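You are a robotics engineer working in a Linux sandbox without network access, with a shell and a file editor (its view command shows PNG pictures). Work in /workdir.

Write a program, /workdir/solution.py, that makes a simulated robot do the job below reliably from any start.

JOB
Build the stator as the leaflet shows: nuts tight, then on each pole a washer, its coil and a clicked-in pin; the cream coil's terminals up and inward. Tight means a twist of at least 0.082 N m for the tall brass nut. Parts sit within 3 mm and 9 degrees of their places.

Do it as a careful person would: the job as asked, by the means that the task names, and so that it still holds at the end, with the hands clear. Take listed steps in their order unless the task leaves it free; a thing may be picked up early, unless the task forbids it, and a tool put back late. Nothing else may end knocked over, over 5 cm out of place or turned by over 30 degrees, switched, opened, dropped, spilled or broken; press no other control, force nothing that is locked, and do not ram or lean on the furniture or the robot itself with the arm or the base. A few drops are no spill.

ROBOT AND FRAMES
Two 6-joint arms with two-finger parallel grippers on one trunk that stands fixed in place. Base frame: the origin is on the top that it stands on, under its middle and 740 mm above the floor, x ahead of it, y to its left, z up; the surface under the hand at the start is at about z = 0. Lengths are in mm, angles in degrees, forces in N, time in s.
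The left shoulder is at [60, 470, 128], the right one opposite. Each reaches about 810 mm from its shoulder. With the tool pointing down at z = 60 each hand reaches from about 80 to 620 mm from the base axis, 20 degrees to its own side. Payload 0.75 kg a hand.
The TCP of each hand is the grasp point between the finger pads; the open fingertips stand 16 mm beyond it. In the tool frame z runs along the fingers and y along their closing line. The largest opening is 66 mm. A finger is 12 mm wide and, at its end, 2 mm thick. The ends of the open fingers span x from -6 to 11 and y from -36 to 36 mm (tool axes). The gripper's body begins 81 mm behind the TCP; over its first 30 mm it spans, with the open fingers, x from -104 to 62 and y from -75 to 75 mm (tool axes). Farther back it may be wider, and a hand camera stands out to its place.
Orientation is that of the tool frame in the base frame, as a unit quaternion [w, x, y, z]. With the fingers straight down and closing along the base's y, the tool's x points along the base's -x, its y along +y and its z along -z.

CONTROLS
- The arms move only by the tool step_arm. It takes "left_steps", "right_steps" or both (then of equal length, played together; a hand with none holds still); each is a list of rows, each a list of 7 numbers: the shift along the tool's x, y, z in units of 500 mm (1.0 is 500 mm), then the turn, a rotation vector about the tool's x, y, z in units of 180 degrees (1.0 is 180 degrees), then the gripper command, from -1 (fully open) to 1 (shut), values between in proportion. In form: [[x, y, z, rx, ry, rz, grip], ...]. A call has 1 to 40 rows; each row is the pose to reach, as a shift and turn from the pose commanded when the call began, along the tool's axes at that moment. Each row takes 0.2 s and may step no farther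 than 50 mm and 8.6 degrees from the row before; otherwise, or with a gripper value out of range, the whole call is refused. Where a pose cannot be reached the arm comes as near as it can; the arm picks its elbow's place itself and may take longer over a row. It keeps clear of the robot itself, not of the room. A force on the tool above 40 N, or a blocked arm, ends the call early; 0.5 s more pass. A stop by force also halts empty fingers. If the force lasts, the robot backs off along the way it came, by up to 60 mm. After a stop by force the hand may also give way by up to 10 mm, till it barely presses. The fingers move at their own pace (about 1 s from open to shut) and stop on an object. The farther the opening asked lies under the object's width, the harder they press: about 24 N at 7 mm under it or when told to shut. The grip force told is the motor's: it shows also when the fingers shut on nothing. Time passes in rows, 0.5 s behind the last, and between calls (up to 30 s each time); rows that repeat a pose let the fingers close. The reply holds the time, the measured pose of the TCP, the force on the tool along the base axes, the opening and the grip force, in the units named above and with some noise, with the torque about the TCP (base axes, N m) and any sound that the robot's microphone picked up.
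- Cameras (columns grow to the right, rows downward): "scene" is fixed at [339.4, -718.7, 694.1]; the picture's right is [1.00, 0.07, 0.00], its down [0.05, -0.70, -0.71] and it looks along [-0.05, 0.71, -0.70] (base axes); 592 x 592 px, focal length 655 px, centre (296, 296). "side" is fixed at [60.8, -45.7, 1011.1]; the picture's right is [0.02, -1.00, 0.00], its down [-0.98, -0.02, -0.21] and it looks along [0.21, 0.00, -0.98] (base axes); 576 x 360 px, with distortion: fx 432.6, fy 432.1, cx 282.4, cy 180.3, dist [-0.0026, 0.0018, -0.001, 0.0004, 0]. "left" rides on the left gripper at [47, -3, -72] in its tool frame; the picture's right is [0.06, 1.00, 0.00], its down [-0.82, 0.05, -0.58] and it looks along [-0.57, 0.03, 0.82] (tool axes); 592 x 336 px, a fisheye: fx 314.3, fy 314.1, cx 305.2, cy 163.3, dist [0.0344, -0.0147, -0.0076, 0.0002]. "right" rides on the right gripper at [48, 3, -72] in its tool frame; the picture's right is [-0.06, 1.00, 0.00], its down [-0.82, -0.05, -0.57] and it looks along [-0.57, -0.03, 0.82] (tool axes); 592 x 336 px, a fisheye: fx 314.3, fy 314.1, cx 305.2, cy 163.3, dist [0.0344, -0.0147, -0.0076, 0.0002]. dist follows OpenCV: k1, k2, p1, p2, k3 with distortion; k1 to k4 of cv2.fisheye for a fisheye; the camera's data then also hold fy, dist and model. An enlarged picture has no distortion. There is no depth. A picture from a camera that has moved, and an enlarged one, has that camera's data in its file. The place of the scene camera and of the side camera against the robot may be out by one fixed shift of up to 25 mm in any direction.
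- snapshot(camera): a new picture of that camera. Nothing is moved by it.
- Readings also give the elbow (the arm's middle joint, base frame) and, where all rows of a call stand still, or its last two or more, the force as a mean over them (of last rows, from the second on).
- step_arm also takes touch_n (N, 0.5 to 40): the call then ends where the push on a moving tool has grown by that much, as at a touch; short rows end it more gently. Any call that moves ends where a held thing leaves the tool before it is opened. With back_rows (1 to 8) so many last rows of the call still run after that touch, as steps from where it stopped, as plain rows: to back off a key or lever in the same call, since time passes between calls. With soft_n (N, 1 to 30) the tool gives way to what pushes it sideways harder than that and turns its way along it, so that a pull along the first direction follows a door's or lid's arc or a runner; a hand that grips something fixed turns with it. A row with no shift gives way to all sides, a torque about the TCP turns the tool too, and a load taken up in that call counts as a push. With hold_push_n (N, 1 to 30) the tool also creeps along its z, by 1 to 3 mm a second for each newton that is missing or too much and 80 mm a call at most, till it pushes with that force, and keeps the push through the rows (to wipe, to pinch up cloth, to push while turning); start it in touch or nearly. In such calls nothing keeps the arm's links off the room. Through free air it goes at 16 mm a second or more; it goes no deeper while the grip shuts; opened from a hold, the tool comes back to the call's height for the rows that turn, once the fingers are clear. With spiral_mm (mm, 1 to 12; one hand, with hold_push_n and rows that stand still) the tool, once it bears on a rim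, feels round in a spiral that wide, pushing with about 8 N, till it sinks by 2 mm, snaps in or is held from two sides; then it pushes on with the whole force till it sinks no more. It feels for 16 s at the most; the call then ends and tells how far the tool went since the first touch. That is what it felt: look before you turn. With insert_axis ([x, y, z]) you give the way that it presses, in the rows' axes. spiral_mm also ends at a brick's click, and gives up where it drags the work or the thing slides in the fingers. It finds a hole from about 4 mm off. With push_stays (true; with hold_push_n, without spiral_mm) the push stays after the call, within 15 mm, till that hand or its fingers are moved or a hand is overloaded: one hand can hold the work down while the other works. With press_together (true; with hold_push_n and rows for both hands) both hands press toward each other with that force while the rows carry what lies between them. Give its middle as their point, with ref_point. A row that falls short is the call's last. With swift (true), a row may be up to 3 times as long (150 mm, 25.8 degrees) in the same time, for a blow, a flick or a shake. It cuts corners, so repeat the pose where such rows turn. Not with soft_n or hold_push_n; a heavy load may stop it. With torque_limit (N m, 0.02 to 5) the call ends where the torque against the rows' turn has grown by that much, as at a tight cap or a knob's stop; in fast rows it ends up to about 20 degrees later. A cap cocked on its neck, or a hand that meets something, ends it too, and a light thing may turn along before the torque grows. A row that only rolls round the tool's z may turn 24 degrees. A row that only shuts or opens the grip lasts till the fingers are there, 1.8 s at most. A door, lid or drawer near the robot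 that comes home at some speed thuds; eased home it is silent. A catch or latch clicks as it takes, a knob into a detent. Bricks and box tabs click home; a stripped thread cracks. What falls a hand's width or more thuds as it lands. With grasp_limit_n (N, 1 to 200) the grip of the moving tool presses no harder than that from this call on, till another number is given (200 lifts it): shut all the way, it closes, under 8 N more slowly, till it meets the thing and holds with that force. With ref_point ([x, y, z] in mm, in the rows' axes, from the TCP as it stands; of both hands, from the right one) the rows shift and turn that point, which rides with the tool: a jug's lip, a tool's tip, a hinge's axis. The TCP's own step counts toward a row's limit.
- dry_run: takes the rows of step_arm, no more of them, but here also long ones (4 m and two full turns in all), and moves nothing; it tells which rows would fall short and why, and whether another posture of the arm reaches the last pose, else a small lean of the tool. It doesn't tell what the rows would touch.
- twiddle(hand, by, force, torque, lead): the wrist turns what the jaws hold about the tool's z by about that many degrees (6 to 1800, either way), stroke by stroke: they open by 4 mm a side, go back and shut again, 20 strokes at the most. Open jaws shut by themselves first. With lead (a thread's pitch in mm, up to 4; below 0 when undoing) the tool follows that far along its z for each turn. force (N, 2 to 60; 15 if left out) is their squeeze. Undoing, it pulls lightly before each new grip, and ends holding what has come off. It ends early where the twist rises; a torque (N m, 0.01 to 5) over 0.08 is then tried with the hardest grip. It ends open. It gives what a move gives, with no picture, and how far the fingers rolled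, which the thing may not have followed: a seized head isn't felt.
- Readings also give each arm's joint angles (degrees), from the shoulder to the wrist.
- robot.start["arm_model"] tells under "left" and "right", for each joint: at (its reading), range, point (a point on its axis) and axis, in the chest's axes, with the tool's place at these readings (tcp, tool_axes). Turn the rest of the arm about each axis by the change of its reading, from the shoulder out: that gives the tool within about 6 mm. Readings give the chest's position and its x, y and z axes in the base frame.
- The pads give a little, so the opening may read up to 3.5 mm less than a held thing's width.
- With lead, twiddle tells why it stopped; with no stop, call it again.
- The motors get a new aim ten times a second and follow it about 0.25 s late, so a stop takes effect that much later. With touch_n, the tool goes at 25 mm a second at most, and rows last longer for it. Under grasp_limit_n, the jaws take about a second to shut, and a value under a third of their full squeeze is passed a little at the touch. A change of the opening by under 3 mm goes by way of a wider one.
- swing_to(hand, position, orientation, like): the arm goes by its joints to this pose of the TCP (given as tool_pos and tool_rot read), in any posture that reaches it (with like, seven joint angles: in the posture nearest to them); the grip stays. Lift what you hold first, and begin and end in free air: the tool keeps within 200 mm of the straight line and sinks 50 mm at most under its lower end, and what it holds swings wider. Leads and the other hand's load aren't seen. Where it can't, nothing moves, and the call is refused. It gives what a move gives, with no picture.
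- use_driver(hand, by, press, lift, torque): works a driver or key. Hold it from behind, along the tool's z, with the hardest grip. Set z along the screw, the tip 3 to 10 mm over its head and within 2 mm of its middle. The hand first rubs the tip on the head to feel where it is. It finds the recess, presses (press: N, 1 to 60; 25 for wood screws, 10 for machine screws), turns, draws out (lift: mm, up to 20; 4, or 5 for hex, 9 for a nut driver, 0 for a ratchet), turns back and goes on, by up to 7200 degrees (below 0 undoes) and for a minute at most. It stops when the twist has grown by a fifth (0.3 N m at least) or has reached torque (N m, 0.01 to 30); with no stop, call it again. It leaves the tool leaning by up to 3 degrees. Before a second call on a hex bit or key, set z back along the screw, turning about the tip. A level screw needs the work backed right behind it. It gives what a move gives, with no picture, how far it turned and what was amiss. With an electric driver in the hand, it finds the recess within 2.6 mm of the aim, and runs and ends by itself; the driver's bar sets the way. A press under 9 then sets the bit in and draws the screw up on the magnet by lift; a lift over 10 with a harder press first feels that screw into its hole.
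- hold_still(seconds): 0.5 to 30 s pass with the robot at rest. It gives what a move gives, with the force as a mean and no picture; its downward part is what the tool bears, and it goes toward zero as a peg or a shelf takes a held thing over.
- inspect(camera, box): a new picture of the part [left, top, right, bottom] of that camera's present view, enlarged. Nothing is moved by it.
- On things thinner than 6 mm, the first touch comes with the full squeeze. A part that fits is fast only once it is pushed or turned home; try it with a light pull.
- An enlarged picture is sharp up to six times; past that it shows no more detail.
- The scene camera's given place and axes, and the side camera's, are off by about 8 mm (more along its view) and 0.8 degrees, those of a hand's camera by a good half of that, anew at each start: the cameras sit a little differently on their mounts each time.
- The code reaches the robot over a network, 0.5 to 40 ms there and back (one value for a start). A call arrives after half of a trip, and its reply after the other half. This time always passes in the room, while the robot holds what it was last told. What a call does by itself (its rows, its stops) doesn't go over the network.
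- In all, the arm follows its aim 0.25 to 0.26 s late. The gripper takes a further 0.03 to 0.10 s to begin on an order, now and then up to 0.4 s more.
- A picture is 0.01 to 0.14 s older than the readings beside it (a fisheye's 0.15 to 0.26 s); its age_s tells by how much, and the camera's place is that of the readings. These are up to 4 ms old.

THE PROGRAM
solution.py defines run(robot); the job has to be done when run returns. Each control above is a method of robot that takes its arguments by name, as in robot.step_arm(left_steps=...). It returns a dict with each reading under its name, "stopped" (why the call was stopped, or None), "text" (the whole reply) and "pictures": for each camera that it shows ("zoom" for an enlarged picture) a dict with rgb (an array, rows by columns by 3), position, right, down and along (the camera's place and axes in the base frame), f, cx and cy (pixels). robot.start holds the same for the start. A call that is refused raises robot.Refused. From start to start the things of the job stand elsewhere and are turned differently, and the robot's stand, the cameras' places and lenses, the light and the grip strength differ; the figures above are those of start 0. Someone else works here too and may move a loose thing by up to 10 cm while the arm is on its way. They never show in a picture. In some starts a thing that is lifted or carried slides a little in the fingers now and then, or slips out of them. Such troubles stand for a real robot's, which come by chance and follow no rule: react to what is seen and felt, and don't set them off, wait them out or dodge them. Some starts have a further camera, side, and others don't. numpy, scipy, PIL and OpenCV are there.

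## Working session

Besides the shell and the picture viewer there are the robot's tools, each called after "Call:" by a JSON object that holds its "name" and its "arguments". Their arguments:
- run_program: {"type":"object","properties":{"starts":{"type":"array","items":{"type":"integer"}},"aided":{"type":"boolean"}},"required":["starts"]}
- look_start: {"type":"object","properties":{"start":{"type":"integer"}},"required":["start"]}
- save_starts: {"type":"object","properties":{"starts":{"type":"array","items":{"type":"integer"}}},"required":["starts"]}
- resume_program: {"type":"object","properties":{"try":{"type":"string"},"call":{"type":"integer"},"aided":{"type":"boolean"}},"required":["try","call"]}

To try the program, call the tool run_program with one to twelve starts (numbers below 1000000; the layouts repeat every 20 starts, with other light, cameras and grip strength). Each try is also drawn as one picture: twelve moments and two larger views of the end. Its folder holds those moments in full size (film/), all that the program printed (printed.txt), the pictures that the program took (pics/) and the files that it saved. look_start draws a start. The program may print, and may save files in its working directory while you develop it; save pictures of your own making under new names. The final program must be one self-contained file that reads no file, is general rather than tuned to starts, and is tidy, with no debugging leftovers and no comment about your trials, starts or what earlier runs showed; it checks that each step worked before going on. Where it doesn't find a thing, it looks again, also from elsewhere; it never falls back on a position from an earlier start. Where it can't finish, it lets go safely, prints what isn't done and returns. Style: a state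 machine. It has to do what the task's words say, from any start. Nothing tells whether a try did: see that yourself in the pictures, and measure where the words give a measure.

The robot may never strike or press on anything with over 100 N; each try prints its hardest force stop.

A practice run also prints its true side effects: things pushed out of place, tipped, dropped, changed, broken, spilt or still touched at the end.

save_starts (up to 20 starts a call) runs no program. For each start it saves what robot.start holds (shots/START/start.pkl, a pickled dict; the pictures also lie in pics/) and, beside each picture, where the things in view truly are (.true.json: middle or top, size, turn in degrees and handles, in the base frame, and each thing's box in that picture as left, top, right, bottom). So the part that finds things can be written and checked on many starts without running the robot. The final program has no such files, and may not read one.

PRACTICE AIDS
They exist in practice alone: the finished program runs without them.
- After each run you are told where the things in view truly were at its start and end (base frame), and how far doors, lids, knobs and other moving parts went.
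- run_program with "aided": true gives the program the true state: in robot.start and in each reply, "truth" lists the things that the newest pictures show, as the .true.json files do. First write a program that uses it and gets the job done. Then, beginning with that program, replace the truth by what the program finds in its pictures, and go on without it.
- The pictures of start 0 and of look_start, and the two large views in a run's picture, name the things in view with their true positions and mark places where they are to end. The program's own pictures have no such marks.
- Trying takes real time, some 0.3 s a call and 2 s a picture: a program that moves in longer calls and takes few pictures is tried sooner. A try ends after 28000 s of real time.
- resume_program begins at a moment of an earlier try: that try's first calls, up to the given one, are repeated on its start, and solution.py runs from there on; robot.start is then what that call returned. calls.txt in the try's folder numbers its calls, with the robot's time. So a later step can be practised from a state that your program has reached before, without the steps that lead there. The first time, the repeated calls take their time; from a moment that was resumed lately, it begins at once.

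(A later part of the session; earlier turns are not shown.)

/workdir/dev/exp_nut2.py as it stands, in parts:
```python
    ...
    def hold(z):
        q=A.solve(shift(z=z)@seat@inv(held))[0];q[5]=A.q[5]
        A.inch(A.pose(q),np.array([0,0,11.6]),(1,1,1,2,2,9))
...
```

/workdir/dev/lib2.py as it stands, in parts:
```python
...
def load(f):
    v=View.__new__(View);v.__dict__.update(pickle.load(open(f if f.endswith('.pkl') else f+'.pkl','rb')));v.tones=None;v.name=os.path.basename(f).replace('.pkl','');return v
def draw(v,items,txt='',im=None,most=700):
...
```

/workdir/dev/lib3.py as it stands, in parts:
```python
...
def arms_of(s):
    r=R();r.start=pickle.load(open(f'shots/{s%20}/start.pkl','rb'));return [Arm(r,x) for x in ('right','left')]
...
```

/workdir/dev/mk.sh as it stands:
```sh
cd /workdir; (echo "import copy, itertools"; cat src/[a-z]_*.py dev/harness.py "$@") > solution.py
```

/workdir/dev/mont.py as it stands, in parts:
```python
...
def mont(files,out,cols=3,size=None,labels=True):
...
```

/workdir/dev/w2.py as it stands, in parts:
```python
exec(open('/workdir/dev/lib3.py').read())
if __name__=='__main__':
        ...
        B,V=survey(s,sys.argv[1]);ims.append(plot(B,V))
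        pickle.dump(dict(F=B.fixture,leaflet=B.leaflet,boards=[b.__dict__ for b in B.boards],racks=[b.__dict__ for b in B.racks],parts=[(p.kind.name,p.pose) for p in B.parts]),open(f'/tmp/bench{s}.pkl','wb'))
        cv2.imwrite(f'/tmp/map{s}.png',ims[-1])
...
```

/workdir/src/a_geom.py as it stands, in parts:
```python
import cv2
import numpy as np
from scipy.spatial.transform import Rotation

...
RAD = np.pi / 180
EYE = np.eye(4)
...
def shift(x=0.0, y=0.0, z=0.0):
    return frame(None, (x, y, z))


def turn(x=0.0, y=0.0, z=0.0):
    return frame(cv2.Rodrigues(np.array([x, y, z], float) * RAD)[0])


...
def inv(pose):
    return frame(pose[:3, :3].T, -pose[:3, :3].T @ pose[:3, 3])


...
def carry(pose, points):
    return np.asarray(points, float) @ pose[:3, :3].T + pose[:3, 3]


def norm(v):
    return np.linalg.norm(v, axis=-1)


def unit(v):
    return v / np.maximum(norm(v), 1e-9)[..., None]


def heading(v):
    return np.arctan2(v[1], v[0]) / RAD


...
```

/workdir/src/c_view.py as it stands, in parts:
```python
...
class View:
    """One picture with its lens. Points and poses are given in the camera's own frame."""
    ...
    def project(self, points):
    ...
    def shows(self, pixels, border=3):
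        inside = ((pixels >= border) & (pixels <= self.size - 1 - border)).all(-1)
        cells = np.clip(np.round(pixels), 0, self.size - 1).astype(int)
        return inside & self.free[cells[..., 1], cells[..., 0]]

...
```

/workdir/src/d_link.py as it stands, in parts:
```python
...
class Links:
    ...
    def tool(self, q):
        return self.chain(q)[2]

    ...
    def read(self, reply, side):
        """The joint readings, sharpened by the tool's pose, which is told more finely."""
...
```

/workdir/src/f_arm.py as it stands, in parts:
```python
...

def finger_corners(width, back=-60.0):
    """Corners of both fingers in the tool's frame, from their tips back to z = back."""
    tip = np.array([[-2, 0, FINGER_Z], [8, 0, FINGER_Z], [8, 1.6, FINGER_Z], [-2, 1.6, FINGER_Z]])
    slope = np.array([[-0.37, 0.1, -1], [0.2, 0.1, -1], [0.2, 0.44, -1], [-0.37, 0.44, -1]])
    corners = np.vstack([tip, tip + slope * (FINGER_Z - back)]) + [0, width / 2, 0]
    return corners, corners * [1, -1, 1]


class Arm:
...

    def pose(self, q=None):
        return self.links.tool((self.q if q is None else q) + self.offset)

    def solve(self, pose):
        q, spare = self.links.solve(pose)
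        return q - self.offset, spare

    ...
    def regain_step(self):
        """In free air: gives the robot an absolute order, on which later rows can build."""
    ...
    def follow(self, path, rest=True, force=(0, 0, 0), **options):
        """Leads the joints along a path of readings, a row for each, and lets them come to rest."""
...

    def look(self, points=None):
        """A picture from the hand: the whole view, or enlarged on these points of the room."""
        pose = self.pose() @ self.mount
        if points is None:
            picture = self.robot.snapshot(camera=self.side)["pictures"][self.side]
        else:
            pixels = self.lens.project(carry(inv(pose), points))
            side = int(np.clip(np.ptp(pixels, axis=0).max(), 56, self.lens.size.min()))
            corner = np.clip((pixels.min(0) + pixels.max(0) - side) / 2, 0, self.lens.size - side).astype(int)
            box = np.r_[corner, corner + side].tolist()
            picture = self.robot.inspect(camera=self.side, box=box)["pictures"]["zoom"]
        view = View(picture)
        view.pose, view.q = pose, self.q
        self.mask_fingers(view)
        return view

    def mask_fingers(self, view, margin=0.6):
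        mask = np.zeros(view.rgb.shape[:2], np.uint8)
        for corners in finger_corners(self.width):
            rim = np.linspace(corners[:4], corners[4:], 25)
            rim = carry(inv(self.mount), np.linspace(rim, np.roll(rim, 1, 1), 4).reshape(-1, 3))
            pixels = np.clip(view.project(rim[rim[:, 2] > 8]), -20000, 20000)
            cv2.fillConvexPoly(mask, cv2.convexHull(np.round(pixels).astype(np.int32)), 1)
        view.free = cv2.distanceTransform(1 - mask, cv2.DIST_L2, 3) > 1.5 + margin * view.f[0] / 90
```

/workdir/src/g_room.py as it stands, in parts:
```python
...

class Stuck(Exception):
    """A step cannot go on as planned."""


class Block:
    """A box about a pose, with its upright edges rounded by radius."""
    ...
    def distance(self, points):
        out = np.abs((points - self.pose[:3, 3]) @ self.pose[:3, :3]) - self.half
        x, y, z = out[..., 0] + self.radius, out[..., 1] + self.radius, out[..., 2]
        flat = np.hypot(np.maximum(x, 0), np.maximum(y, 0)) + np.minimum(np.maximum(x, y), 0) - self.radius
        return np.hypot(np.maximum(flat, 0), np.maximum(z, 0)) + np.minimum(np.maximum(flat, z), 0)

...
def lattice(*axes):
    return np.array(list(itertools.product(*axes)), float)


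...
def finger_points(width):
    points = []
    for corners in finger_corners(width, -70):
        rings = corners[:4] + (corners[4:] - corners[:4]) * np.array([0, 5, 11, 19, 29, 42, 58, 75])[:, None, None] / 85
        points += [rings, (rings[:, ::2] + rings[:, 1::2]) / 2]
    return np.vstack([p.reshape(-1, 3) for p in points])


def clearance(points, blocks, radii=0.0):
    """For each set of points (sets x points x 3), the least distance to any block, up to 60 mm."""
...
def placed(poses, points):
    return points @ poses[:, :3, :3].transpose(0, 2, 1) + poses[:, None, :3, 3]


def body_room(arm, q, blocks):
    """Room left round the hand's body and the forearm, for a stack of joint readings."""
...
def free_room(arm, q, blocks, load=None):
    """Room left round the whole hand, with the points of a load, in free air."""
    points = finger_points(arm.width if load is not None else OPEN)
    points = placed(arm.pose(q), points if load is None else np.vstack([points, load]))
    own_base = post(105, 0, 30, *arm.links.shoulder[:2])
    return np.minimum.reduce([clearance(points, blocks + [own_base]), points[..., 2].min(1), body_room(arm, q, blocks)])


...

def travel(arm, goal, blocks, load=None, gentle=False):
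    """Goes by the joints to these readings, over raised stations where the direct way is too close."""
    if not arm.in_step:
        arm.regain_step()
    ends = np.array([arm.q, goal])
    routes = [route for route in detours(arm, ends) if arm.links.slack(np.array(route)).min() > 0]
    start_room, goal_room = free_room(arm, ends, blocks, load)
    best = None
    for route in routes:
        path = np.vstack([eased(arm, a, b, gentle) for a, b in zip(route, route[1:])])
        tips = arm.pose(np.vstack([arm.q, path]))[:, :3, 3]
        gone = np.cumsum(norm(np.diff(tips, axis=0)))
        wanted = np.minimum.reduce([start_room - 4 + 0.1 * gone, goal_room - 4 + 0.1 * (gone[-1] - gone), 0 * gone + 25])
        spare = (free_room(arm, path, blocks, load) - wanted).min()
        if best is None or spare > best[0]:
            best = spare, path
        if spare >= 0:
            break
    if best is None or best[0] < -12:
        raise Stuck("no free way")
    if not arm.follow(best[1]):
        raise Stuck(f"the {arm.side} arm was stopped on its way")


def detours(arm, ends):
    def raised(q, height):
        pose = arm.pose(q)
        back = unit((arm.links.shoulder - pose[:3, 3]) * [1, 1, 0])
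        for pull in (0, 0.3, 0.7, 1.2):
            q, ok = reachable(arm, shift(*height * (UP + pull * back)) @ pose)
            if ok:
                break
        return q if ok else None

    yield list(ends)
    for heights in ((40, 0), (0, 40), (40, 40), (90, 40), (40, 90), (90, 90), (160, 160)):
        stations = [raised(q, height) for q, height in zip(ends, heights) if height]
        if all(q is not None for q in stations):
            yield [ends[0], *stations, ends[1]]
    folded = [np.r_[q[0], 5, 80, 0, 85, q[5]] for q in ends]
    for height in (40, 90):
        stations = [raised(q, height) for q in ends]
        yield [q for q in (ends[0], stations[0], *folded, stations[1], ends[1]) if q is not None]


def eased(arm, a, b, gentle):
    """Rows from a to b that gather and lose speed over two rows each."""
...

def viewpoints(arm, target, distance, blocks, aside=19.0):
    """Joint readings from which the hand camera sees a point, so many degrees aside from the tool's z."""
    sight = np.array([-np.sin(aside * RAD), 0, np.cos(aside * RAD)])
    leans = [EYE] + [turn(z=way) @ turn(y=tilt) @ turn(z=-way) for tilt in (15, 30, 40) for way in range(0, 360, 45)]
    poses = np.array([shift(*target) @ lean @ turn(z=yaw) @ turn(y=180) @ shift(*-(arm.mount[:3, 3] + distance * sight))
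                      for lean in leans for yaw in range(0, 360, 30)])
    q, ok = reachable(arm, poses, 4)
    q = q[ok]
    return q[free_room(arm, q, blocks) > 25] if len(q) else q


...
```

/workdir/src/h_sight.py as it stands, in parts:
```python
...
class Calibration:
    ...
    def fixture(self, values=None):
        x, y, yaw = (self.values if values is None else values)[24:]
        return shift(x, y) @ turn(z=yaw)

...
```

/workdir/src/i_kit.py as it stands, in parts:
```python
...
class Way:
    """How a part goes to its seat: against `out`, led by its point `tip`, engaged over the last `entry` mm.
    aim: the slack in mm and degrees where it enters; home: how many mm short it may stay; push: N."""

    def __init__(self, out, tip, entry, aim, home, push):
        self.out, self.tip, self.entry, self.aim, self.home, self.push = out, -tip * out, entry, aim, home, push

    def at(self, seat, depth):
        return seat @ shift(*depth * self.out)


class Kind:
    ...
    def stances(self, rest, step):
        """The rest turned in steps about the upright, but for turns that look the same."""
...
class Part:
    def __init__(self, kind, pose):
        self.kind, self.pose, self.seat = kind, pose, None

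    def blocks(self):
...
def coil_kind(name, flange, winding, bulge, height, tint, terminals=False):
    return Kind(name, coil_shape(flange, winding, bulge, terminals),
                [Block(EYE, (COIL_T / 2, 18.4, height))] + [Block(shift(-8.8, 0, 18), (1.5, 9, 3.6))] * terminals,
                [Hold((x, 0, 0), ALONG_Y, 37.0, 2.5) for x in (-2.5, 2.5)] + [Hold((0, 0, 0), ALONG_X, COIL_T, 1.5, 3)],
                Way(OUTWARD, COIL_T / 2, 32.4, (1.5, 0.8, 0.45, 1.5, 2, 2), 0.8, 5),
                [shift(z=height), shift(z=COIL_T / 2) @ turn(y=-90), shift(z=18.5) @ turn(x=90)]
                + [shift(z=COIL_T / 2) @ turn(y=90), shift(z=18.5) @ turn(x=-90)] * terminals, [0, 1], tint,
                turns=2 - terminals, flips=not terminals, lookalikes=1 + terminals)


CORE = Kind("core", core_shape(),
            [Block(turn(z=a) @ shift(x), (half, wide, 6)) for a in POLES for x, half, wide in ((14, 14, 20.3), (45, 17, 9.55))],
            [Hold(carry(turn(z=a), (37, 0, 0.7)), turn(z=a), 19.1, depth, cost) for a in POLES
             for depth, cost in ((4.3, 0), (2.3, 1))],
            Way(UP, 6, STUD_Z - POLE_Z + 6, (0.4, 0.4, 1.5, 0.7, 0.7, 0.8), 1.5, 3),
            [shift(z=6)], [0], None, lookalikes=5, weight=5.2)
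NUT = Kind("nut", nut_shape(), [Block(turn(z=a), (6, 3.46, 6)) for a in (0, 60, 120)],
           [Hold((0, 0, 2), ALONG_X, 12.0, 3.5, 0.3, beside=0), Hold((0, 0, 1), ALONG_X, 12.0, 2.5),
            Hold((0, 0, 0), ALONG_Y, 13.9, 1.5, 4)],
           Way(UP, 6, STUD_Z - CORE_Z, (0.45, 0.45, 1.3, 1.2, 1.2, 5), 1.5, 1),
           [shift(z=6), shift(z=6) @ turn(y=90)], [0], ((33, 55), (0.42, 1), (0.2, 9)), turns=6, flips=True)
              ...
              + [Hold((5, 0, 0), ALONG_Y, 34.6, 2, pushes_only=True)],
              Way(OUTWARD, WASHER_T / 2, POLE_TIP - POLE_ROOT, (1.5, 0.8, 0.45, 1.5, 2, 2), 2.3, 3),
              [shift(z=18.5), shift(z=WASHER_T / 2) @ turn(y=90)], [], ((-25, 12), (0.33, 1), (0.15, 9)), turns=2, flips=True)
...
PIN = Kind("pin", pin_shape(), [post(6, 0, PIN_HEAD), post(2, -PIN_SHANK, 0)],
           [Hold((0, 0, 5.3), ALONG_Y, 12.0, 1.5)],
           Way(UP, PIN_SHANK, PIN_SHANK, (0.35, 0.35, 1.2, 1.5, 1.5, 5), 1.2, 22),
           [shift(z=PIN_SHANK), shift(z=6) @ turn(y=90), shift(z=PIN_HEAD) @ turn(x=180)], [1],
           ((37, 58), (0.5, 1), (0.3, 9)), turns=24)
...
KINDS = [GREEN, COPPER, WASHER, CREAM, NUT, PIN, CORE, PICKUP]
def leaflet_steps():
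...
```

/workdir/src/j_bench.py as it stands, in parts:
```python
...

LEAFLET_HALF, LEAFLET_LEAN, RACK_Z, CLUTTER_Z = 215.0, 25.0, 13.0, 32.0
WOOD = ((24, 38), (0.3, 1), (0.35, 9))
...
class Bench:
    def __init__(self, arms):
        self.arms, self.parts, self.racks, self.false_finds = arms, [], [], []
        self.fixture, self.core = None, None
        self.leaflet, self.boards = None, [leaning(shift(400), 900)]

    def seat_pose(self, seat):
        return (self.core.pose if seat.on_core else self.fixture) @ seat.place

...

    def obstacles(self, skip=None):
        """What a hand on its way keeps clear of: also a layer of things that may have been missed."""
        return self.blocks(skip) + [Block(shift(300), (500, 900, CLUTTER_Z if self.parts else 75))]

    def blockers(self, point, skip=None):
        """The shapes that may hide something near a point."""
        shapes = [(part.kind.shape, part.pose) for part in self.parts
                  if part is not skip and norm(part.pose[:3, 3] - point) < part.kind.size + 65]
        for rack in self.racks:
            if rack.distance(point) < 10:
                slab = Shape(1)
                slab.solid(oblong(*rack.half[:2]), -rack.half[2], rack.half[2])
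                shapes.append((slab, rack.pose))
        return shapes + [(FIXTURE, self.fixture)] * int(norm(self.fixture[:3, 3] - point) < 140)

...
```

```bash
cd /workdir; python3 - <<'E'
p='src/g_room.py';s=open(p).read()
i=s.index('def travel(');j=s.index('def detours(')
s=s[:i]+'''def travel(arm, goal, blocks, clutter, load=None):
    """Goes by the joints to these readings, over raised stations where the direct way is too close
    to the blocks or to a layer of clutter, so many mm high, that may lie anywhere."""
    if not arm.in_step:
        arm.regain_step()
    best, best_path = -np.inf, None
    for route in detours(arm, np.array([arm.q, goal])):
        if arm.links.slack(np.array(route[1:])).min() > 0:
            path = np.vstack([arm.q] + [eased(arm, a, b, arm.weight > 0) for a, b in zip(route, route[1:])])
            gone = np.r_[0, np.cumsum(norm(np.diff(arm.pose(path)[:, :3, 3], axis=0)))]
            rooms = [free_room(arm, path, group, load) for group in (blocks, [Block(EYE, (2000, 2000, clutter))])]
            spare = min((room - np.minimum(np.minimum(room[0] + 0.1 * gone, room[-1] + 0.1 * (gone[-1] - gone)) - 3, 22)).min()
                        for room in rooms)
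            if spare > best and rooms[0].min() > min(rooms[0][0], rooms[0][-1], 6) - 3:
                best, best_path = spare, path[1:]
            if best >= 0:
                break
    if best_path is None:
        raise Stuck(f"the {arm.side} arm has no free way")
    arm.follow(best_path)
    arm.confirm()


'''+s[j:]
s=s.replace('''class Stuck(Exception):
    """A step cannot go on as planned."""


''','')
s=s.replace('''def viewpoints(arm, target, distance, blocks, aside=19.0):
    """Joint readings from which the hand camera sees a point, so many degrees aside from the tool's z."""
    sight = np.array([-np.sin(aside * RAD), 0, np.cos(aside * RAD)])
''','''def viewpoints(arm, target, distance, blocks, aside):
    """Joint readings from which the hand camera sees a point, so many degrees aside from the tool's z;
    and for each the direction from the point to the camera."""
    sight = np.array([-np.sin(aside * RAD), 0, np.cos(aside * RAD)])
''').replace('''    return q[free_room(arm, q, blocks) > 25] if len(q) else q
''','''    q = q[free_room(arm, q, blocks) > 25] if len(q) else q
    return q, unit((arm.pose(q) @ arm.mount)[:, :3, 3] - target)
''')
open(p,'w').write(s)
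p='src/f_arm.py';s=open(p).read()
s=s.replace('''def finger_corners(''','''class Stuck(Exception):
    """A step cannot go on as planned."""


def finger_corners(''')
s=s.replace('''    def pose(self, q=None):''','''    def confirm(self):
        if self.stopped:
            raise Stuck(f"the {self.side} arm was stopped: {self.stopped}")

    def twist(self):
        """The torque against a turn about the tool's z."""
        return -self.moment @ self.links.tool(self.q)[:3, 2]

    def pose(self, q=None):''')
i=s.index('    def look(');j=s.index('    def mask_fingers(')
s=s[:i]+'''    def look(self, points, margin=0.0):
        """A picture from the hand, enlarged on these points of the room and so many mm round them."""
        pose = self.pose() @ self.mount
        points = carry(inv(pose), points)
        pixels = self.lens.project(np.vstack([points + [x, y, 0] for x, y in lattice(*[(-margin, margin)] * 2)]))
        side = int(np.clip(np.ptp(pixels, axis=0).max(), 56, self.lens.size.min()))
        corner = np.clip((pixels.min(0) + pixels.max(0) - side) / 2, 0, self.lens.size - side).astype(int)
        view = View(self.robot.inspect(camera=self.side, box=np.r_[corner, corner + side].tolist())["pictures"]["zoom"])
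        view.pose, view.q = pose, self.q
        self.mask_fingers(view)
        return view

'''+s[j:]
open(p,'w').write(s)
p='src/j_bench.py';s=open(p).read()
i=s.index('    def obstacles(');j=s.index('    def blockers(')
s=s[:i]+s[j:]
s=s.replace("LEAFLET_HALF, LEAFLET_LEAN, RACK_Z, CLUTTER_Z = 215.0, 25.0, 13.0, 32.0","LEAFLET_HALF, LEAFLET_LEAN, RACK_Z = 215.0, 25.0, 13.0")
s=s.replace("self.fixture, self.core = None, None","self.fixture, self.core, self.clutter = None, None, 75.0")
open(p,'w').write(s)
E
cat > src/k_plan.py <<'E'
# ---------------------------------------------------------------------------------------------
# Choosing part, arm and grip. A cost of about 1 is comfortable, and inf cannot be done.
# ---------------------------------------------------------------------------------------------

HOVER, STAND_OFF = 34.0, 6.5  # mm above a grasp or seat; mm before a part engages
PICK_MARGIN, RELEASE_MARGIN = 10.0, 5.0  # mm by which the fingers open wider than a part
SET_DOWN_COST = 3.0
FINGER_POINTS = finger_points(0.0)
FINGER_SIDES = np.repeat([0.5, -0.5], len(FINGER_POINTS) // 2)[:, None] * [0, 1, 0]


def lack(value, wanted, scale):
    return (np.maximum(wanted - value, 0) / scale) ** 2


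def arm_cost(arm, tools, blocks):
    """The cost of working with the tool at each of these poses, coming from above."""
    cost = np.full(len(tools), np.inf)
    lean = np.arccos(np.clip(-tools[:, 2, 2], -1, 1)) / RAD
    rows = np.flatnonzero((lean < 62) & (np.abs(tools[:, 2, 1]) < 0.42))
    q, spare = arm.solve(np.array([tools[rows], shift(z=HOVER) @ tools[rows]]))
    spare, slack, wrist = spare.min(0), arm.links.slack(q).min(0), q[..., 4].min(0)
    ok = (spare > 2) & (slack > 5) & (wrist > 14) & (np.abs(q[0] - q[1]).max(-1) < 40)
    if ok.any():
        room = body_room(arm, q[0, ok], blocks)
        reach = norm(tools[rows[ok], :3, 3] - arm.links.shoulder)
        cost[rows[ok]] = ((lean[rows[ok]] / 25) ** 2 + (reach / 650) ** 2 + lack(spare[ok], 18, 10) + lack(slack[ok], 25, 15)
                          + lack(wrist[ok], 30, 12) + lack(room, 20, 8) + np.where(room < 3, np.inf, 0))
    return cost


def finger_room(tools, widths, margin, blocks):
    """Room round fingers that are shut on these widths, or open by a margin more."""
    points = np.concatenate([FINGER_POINTS + FINGER_SIDES * (widths + extra)[:, None, None] for extra in (0.5, margin)], 1)
    points = placed(tools, points)
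    return np.minimum(clearance(points, blocks), points[..., 2].min(1)) if len(tools) else np.zeros(0)


def loose_cost(arm, pose, grips, widths, blocks, margin=PICK_MARGIN, least=0.5):
    """The cost of taking or leaving a part at a pose, for each grip."""
    cost = arm_cost(arm, pose @ grips, blocks)
    rows = np.flatnonzero(cost < np.inf)
    room = finger_room(pose @ grips[rows], widths[rows], margin, blocks)
    cost[rows] += np.where(room < least, np.inf, lack(room, least + 2.5, 1.5))
    return cost


def seat_cost(arm, way, seat, grips, widths, blocks):
    """The cost of bringing a part to its seat, for each grip; and how short the fingers must stop."""
    start = way.at(seat, way.entry + STAND_OFF)
    cost = np.maximum(arm_cost(arm, seat @ grips, blocks), loose_cost(arm, start, grips, widths, blocks, 1.0))
    slant = np.arccos(unit((seat @ grips @ arm.mount)[:, :3, 3] - seat[:3, 3])[:, 2]) / RAD
    cost += lack(slant, 38, 12) + lack(62, slant, 10)
    stops, room = np.full(len(grips), np.inf), np.zeros(len(grips))
    for depth in np.arange(0, min(way.entry - way.engaged, 14), 1.5):
        rows = np.flatnonzero((cost < np.inf) & (stops == np.inf))
        room[rows] = finger_room(way.at(seat, depth) @ grips[rows], widths[rows], RELEASE_MARGIN, blocks)
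        stops[rows[room[rows] > 0]] = depth
    return cost + np.where(stops > 0, 2.5 + stops / 6, lack(room, 2.5, 1.5)), stops


class Task:
    """One grasp. The part goes to its seat, or to a spot on the way; if it is on its seat, it goes home."""

    def __init__(self, arm, part, seat, grip, hold, spot=None):
        self.arm, self.part, self.seat, self.grip, self.hold, self.spot = arm, part, seat, grip, hold, spot
        self.held, self.target, self.stop, self.misses = None, None, 0.0, 0


class Planner:
    """Works on tables of costs by arm, symmetry and grip; all but the symmetry stay the same in a task."""

    def __init__(self, bench, kind):
        self.bench, self.kind, self.arms = bench, kind, bench.arms
        self.grips = (kind.twins[:, None] @ kind.grips).reshape(-1, 4, 4)
        self.widths = np.tile([hold.width for hold in kind.holds], len(kind.twins))
        self.own = np.array([hold.cost for hold in kind.holds])
        self.carrying = self.own + [np.inf if hold.pushes_only else 0 for hold in kind.holds]
        self.stages = None

    def table(self, cost_of):
        return np.array([cost_of(arm) for arm in self.arms]).reshape(2, len(self.kind.twins), -1)

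    def loose(self, pose, part=None):
        blocks = self.bench.blocks(part)
        return self.table(lambda arm: loose_cost(arm, pose, self.grips, self.widths, blocks))

    def seated(self, seat, part=None):
        pose, blocks = self.bench.seat_pose(seat), self.bench.blocks(part)
        return self.table(lambda arm: seat_cost(arm, self.kind.way, pose, self.grips, self.widths, blocks)[0])

    def free_spots(self, count=7):
        """Clear places on the table, first those that both arms reach best."""
        points = lattice(np.arange(110, 500, 20), self.bench.fixture[1, 3] + np.arange(-280, 281, 20), [8])
        room = np.min([block.distance(points) for block in self.bench.blocks()], 0)
        points = points[room > self.kind.size + 22]
        far = np.max([norm(points - arm.links.shoulder) for arm in self.arms], 0) + lack(norm(points), 170, 5)
        spots = []
        for point in points[np.argsort(far)]:
            if len(spots) < count and all(norm(point - spot) > 70 for spot in spots):
                spots.append(point)
        return [shift(*spot[:2]) for spot in spots]

    def staging(self):
        """Poses in which the part can be set down, and the cost of holding it there."""
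        if self.stages is None:
            poses = [spot @ pose for spot in self.free_spots() for rest in self.kind.stands
                     for pose in self.kind.stances(rest, 20)]
            self.stages = poses, np.array([self.loose(pose) for pose in poses])
        return self.stages

    def by_stage(self, seated):
        """For each stage, the cost of taking the part from there to its seat, by one more stage at most."""
        costs = self.staging()[1].min(2)
        onward = (costs + self.carrying + seated).min((1, 2)) + SET_DOWN_COST
        seated = np.minimum(seated, (costs + onward[:, None, None]).min(0))
        return (costs + self.carrying + seated).min((1, 2)) + SET_DOWN_COST

    def route(self, part, seat, taking, seating):
        """The cheapest task that brings a part to or towards a seat, and its cost."""
        begin = taking.min(1) + self.carrying
        cost, ending, spot = begin + seating.min(1), seating, None
        if cost.min() > 7 + 4 * part.set_downs and self.kind.stands and self.staging()[0]:
            poses, costs = self.staging()
            staged = begin + costs.min(2) + self.by_stage(seating.min(1))[:, None, None] + 4 * part.set_downs
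            if staged.min() < cost.min():
                k = staged.min((1, 2)).argmin()
                cost, ending, spot = staged[k], costs[k], poses[k]
        side, k = np.unravel_index(cost.argmin(), cost.shape)
        first, last = (self.kind.twins[costs[side, :, k].argmin()] for costs in (taking, ending))
        task = Task(self.arms[side], part, seat, last @ self.kind.grips[k], self.kind.holds[k], spot)
        return cost.min(), task, part.pose @ first @ inv(last)

    def bring(self, parts, seats):
        """Pairs loose parts with open seats. Gives the easiest pair's task, or a part that has none."""
        takings, seatings = [self.loose(part.pose, part) for part in parts], [self.seated(seat) for seat in seats]
        routes = [[self.route(part, seat, taking, seating) for seat, seating in zip(seats, seatings)]
                  for part, taking in zip(parts, takings)]
        costs = np.minimum([[route[0] for route in row] for row in routes], 1e3)
        row, column = min(zip(*linear_sum_assignment(costs)), key=lambda pair: costs[pair])
        self.dbg=costs
        if costs[row, column] == 1e3:
            return None, parts[row]
        _, task, task.part.pose = routes[row][column]
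        return task, task.part

    def finish(self, seat):
        """The task that pushes or screws home a part that is on its seat."""
        part, blocks, home = seat.part, self.bench.blocks(seat.part), self.bench.seat_pose(seat)
        home = home @ turn(z=heading((inv(home) @ part.pose)[:, 0])) if self.kind is NUT else home
        cost = self.own + self.table(lambda arm: sum(
            loose_cost(arm, pose, self.grips, self.widths, blocks, RELEASE_MARGIN + 2, least)
            for pose, least in ((part.pose, 0.0), (home, -1.2))))
        if self.kind is NUT:
            cost += np.where(norm(self.grips[:, :2, 2:].reshape(-1, 4)) > 0.01, np.inf, 0).reshape(cost.shape[1:])
        side, twin, k = np.unravel_index(cost.argmin(), cost.shape)
        grip = self.kind.twins[twin] @ self.kind.grips[k]
        self.dbg=cost.min()
        return Task(self.arms[side], part, seat, grip, self.kind.holds[k]) if cost.min() < np.inf else None

    def put_aside(self, task):
        """A pose on the table in which the part can be left as it is held now, or None."""
        grip, width, blocks = inv(task.held)[None], np.array([task.hold.width]), self.bench.blocks(task.part)
        poses = [spot @ turn(z=yaw) @ rest @ twin for spot in self.free_spots(4) for yaw in range(0, 360, 45)
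                 for rest in self.kind.stands or self.kind.rests[1:] for twin in self.kind.twins]
        cost = loose_cost(task.arm, EYE, np.array(poses) @ grip, np.repeat(width, len(poses)), blocks, RELEASE_MARGIN, -3)
        return poses[cost.argmin()] if cost.min() < np.inf else None


E
python3 - <<'E'
p='/workdir/src/i_kit.py';s=open(p).read()
s=s.replace('''    aim: the slack in mm and degrees where it enters; home: how many mm short it may stay; push: N."""

    def __init__(self, out, tip, entry, aim, home, push):
        self.out, self.tip, self.entry, self.aim, self.home, self.push = out, -tip * out, entry, aim, home, push
''','''    aim: the slack in mm and degrees where it enters; home: how many mm short it may stay; push: N at the end;
    engaged: mm after which it stays on by itself; feels: whether it may feel for its hole."""

    def __init__(self, out, tip, entry, aim, home, push, engaged=2.5, feels=False):
        self.out, self.tip, self.entry, self.aim = out, -tip * out, entry, aim
        self.home, self.push, self.engaged, self.feels = home, push, engaged, feels
''')
s=s.replace("(1.5, 0.8, 0.45, 1.5, 2, 2), 0.8, 5)","(1.5, 0.8, 0.45, 1.5, 2, 2), 0.9, 5, engaged=13)")
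s=s.replace("(1.5, 0.8, 0.45, 1.5, 2, 2), 2.3, 3)","(1.5, 0.8, 0.45, 1.5, 2, 2), 2.3, 3, engaged=8)")
s=s.replace("1.2, 1.2, 5), 1.5, 1)","1.2, 1.2, 5), 1.5, 0, feels=True)").replace("1.2, 22)","1.2, 22, feels=True)").replace("1.8, 9)","1.8, 9, feels=True)")
s=s.replace("self.kind, self.pose, self.seat = kind, pose, None","self.kind, self.pose, self.seat = kind, pose, None\n        self.set_downs, self.fast = 0, kind not in (NUT, PIN)")
open(p,'w').write(s)
p='/workdir/src/a_geom.py';s=open(p).read()
s=s.replace("import cv2\nimport numpy as np\n","import copy\nimport enum\nimport itertools\n\nimport cv2\nimport numpy as np\nfrom scipy.optimize import linear_sum_assignment\n")
open(p,'w').write(s)
E
cat > dev/w4.py <<'E'
exec(open('/workdir/dev/lib3.py').read())
def mkblock(d): b=Block.__new__(Block);b.__dict__.update(d);return b
def bench_of(s):
    b=pickle.load(open(f'/tmp/bench{s}.pkl','rb'));B=Bench(arms_of(s));B.fixture=b['F'];B.leaflet=b['leaflet'];B.boards=[mkblock(d) for d in b['boards']];B.racks=[mkblock(d) for d in b['racks']]
    for n,p in b['parts']: B.parts.append(Part([k for k in KINDS if k.name==n][0],p))
    return B
def lean(T): return np.arccos(np.clip(-T[2,2],-1,1))/RAD
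for s in map(int,sys.argv[1:]):
    B=bench_of(s);o=[];t0=time.time()
    for step in leaflet_steps():
        K=step[0].kind;o.append('| '+K.name[:3])
        for n in range(20):
            seats=[x for x in step if not x.done];parts=[p for p in B.parts if p.kind is K and not p.seat]
            if not seats or not parts: break
            P=Planner(B,K);t,part=P.bring(parts,seats)
            if t is None: o.append('NONE(%d,%d)'%tuple(part.pose[:2,3]));B.parts.remove(part);continue
            c=P.dbg[parts.index(part),seats.index(t.seat)];txt='%s%.0f'%(t.arm.side[0].upper(),lean(part.pose@t.grip))
            if t.spot is not None: part.pose=t.spot;part.set_downs+=1;o.append(txt+'>stage(%d,%d)%.0f'%(*t.spot[:2,3],c));continue
            S=B.seat_pose(t.seat);stop=seat_cost(t.arm,K.way,S,t.grip[None],np.array([t.hold.width]),B.blocks(part))[1][0]
            txt+=':%.0f'%c+('s%.0f'%stop if stop else '');part.seat=t.seat;t.seat.part=part;t.seat.done=True
            if stop>1.6 or K is NUT:
                part.pose=K.way.at(S,max(stop,5));f=P.finish(t.seat);txt+='+'+('NONE' if f is None else '%s%.0f:%.0f'%(f.arm.side[0],lean(part.pose@f.grip),P.dbg))
            part.pose=S;o.append(txt)
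            if K is CORE: B.core=part
    print(s,'%.0fs'%(time.time()-t0),' '.join(o),flush=True)
E
(python3 dev/w4.py 0 1 2 3 > /tmp/a.txt 2>&1 &  python3 dev/w4.py 4 5 6 7 9 > /tmp/b.txt 2>&1; wait); cat /tmp/a.txt /tmp/b.txt
```

```text
0 62s | cor L0:2 | nut R6:1+r0:2 R8:2+r0:1 | was R7:5s6+r15:2 R7:5s6+r15:2 R7:5s6+r15:2 R7:5s8+r0:3 R1:5s6+r8:2 | cre R6:1 | cop L7:1 R4:1 | gre R22:4 L1>stage(130,69)7 R8:3 | pin R7:1 R15:2 R15:2 L15:2 R7:4s2 | pic R2:3
1 63s | cor L1:3 | nut R7:2+r0:1 L7:2+r0:2 | was R7:5s6+r15:2 R7:5s6+r15:2 R8:5s6+r15:2 R7:5s8+r0:3 R7:5s8+r8:2 | cre L8:2 | cop L6:1 R8:2 | gre L0>stage(130,-52)5 R8:1 L0>stage(130,-52)7 R8:3 | pin R14:2 R14:2 R8:2 L15:2 R7:4s2 | pic R7:2
2 77s | cor L1:1 | nut R7:1+r0:2 R6:1+r0:1 | was R6:4s6+r15:2 R6:4s6+r15:2 R6:5s6+r8:2 R9:5s6+r15:2 R8:5s8+r8:3 | cre R7:1 | cop L7:1 R29:5 | gre R8:1 L7:1 | pin R14:2 R7:2 R14:2 R44>stage(210,55)25 L30:11 NONE(332,42) | pic R7:2
3 45s | cor L8:1 | nut R7:1+r0:1 L7:2+r0:2 | was R7:4s6+r15:2 R7:5s6+r15:2 R7:5s6+r15:2 R7:5s8+r8:2 R7:5s8+r0:3 | cre R8:1 | cop L6:1 R16:2 | gre R5:3 R15:4 | pin R7:2 R15:2 L15:2 R14:2 R7:4s2 | pic R8:2
4 50s | cor L7:1 | nut R7:1+r0:2 R6:1+r0:1 | was R7:4s6+r15:2 R7:5s6+r15:2 R7:5s6+r15:2 R8:5s8+r8:2 NONE(125,-267) | cre L8:2 | cop R7:1 L7:1 | gre R15:3 R5:3 | pin R15:1 R14:2 L14:2 L15:2 R7:4s2 | pic R7:2
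5 64s | cor L0:2 | nut R7:2+l0:2 L15:2+l0:1 | was R7:5s6+l8:2 L7:5s6+l15:2 L8:5s6+l15:2 L7:5s6+l15:2 L7:6s8+l0:3 | cre L8:1 | cop L7:1 L0:1 | gre L7:1 L7:3 | pin R14:2 R14:2 R14:5s6+l8:3 L31:6 R43>stage(130,-108)25 L30:11 | pic L8:2
6 44s | cor L0:1 | nut L7:1+l0:2 R28:4+r0:2 | was R7:5s6+r15:2 R7:5s6+r15:2 R7:5s6+r15:2 R7:5s8+l15:2 R7:5s8+l15:2 | cre L8:1 | cop L7:1 R7:1 | gre L8:1 L7:4 | pin R7:1 R14:2 R14:2 L14:2 L15:2 | pic R7:2
7 72s | cor R0:3 | nut R7:1+r0:1 R0:2+r0:1 | was R7:4s6+r15:2 R6:4s6+r15:2 R6:4s6+r15:2 R7:4s6+r15:2 | cre R8:1 | cop R7:1 R8:1 | gre R7:1 R1:2 | pin R15:1 R15:1 R8:4 L44>stage(210,98)26 L30:11 L39>stage(170,-1)27 R30:11 | pic R7:1
9 77s | cor L0:2 | nut L7:1+l0:1 R22:3+l0:2 | was R7:5s6+l8:2 L8:5s6+l15:2 L7:5s6+l15:2 L8:5s6+l15:2 L8:6s8+l0:3 | cre L8:1 | cop R8:2 L21:3 | gre L7:1 L6:3 | pin R14:2 R14:2 L15:2 L23:4 R43>stage(290,-110)25 R30:12 | pic L7:2
```

```bash
cd /workdir; cat > dev/w5.py <<'E'
exec(open('/workdir/dev/lib3.py').read())
b=pickle.load(open('/tmp/bench2.pkl','rb'));P=[p for n,p in b['parts'] if n=='pin' and norm(p[:2,3]-[332,42])<9][0];print(P,inv(b['F'])@P)
ims=[]
for f in sorted(glob.glob('runs/023_start2/s??.pkl')+glob.glob('runs/023_start2/cal_l*.pkl')):
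    v=load(f);c=v.pixels(P[:3,3])
    if v.shows(c,10): ims.append(cv2.resize(cv2.getRectSubPix(draw(v,[(PIN.shape,P)],most=30),(130,130),tuple(map(float,c))),(300,300)))
mont(ims,'/tmp/m.png',5)
E
python3 dev/w5.py
```

```text
[[ -0.01  -0.72  -0.7  332.32]
 [  0.01  -0.7    0.72  42.56]
 [ -1.    -0.     0.01   5.92]
 [  0.     0.     0.     1.  ]] [[-0.01 -0.73 -0.69 26.23]
 [ 0.01 -0.69  0.73 86.35]
 [-1.   -0.    0.01  5.92]
 [ 0.    0.    0.    1.  ]]
```

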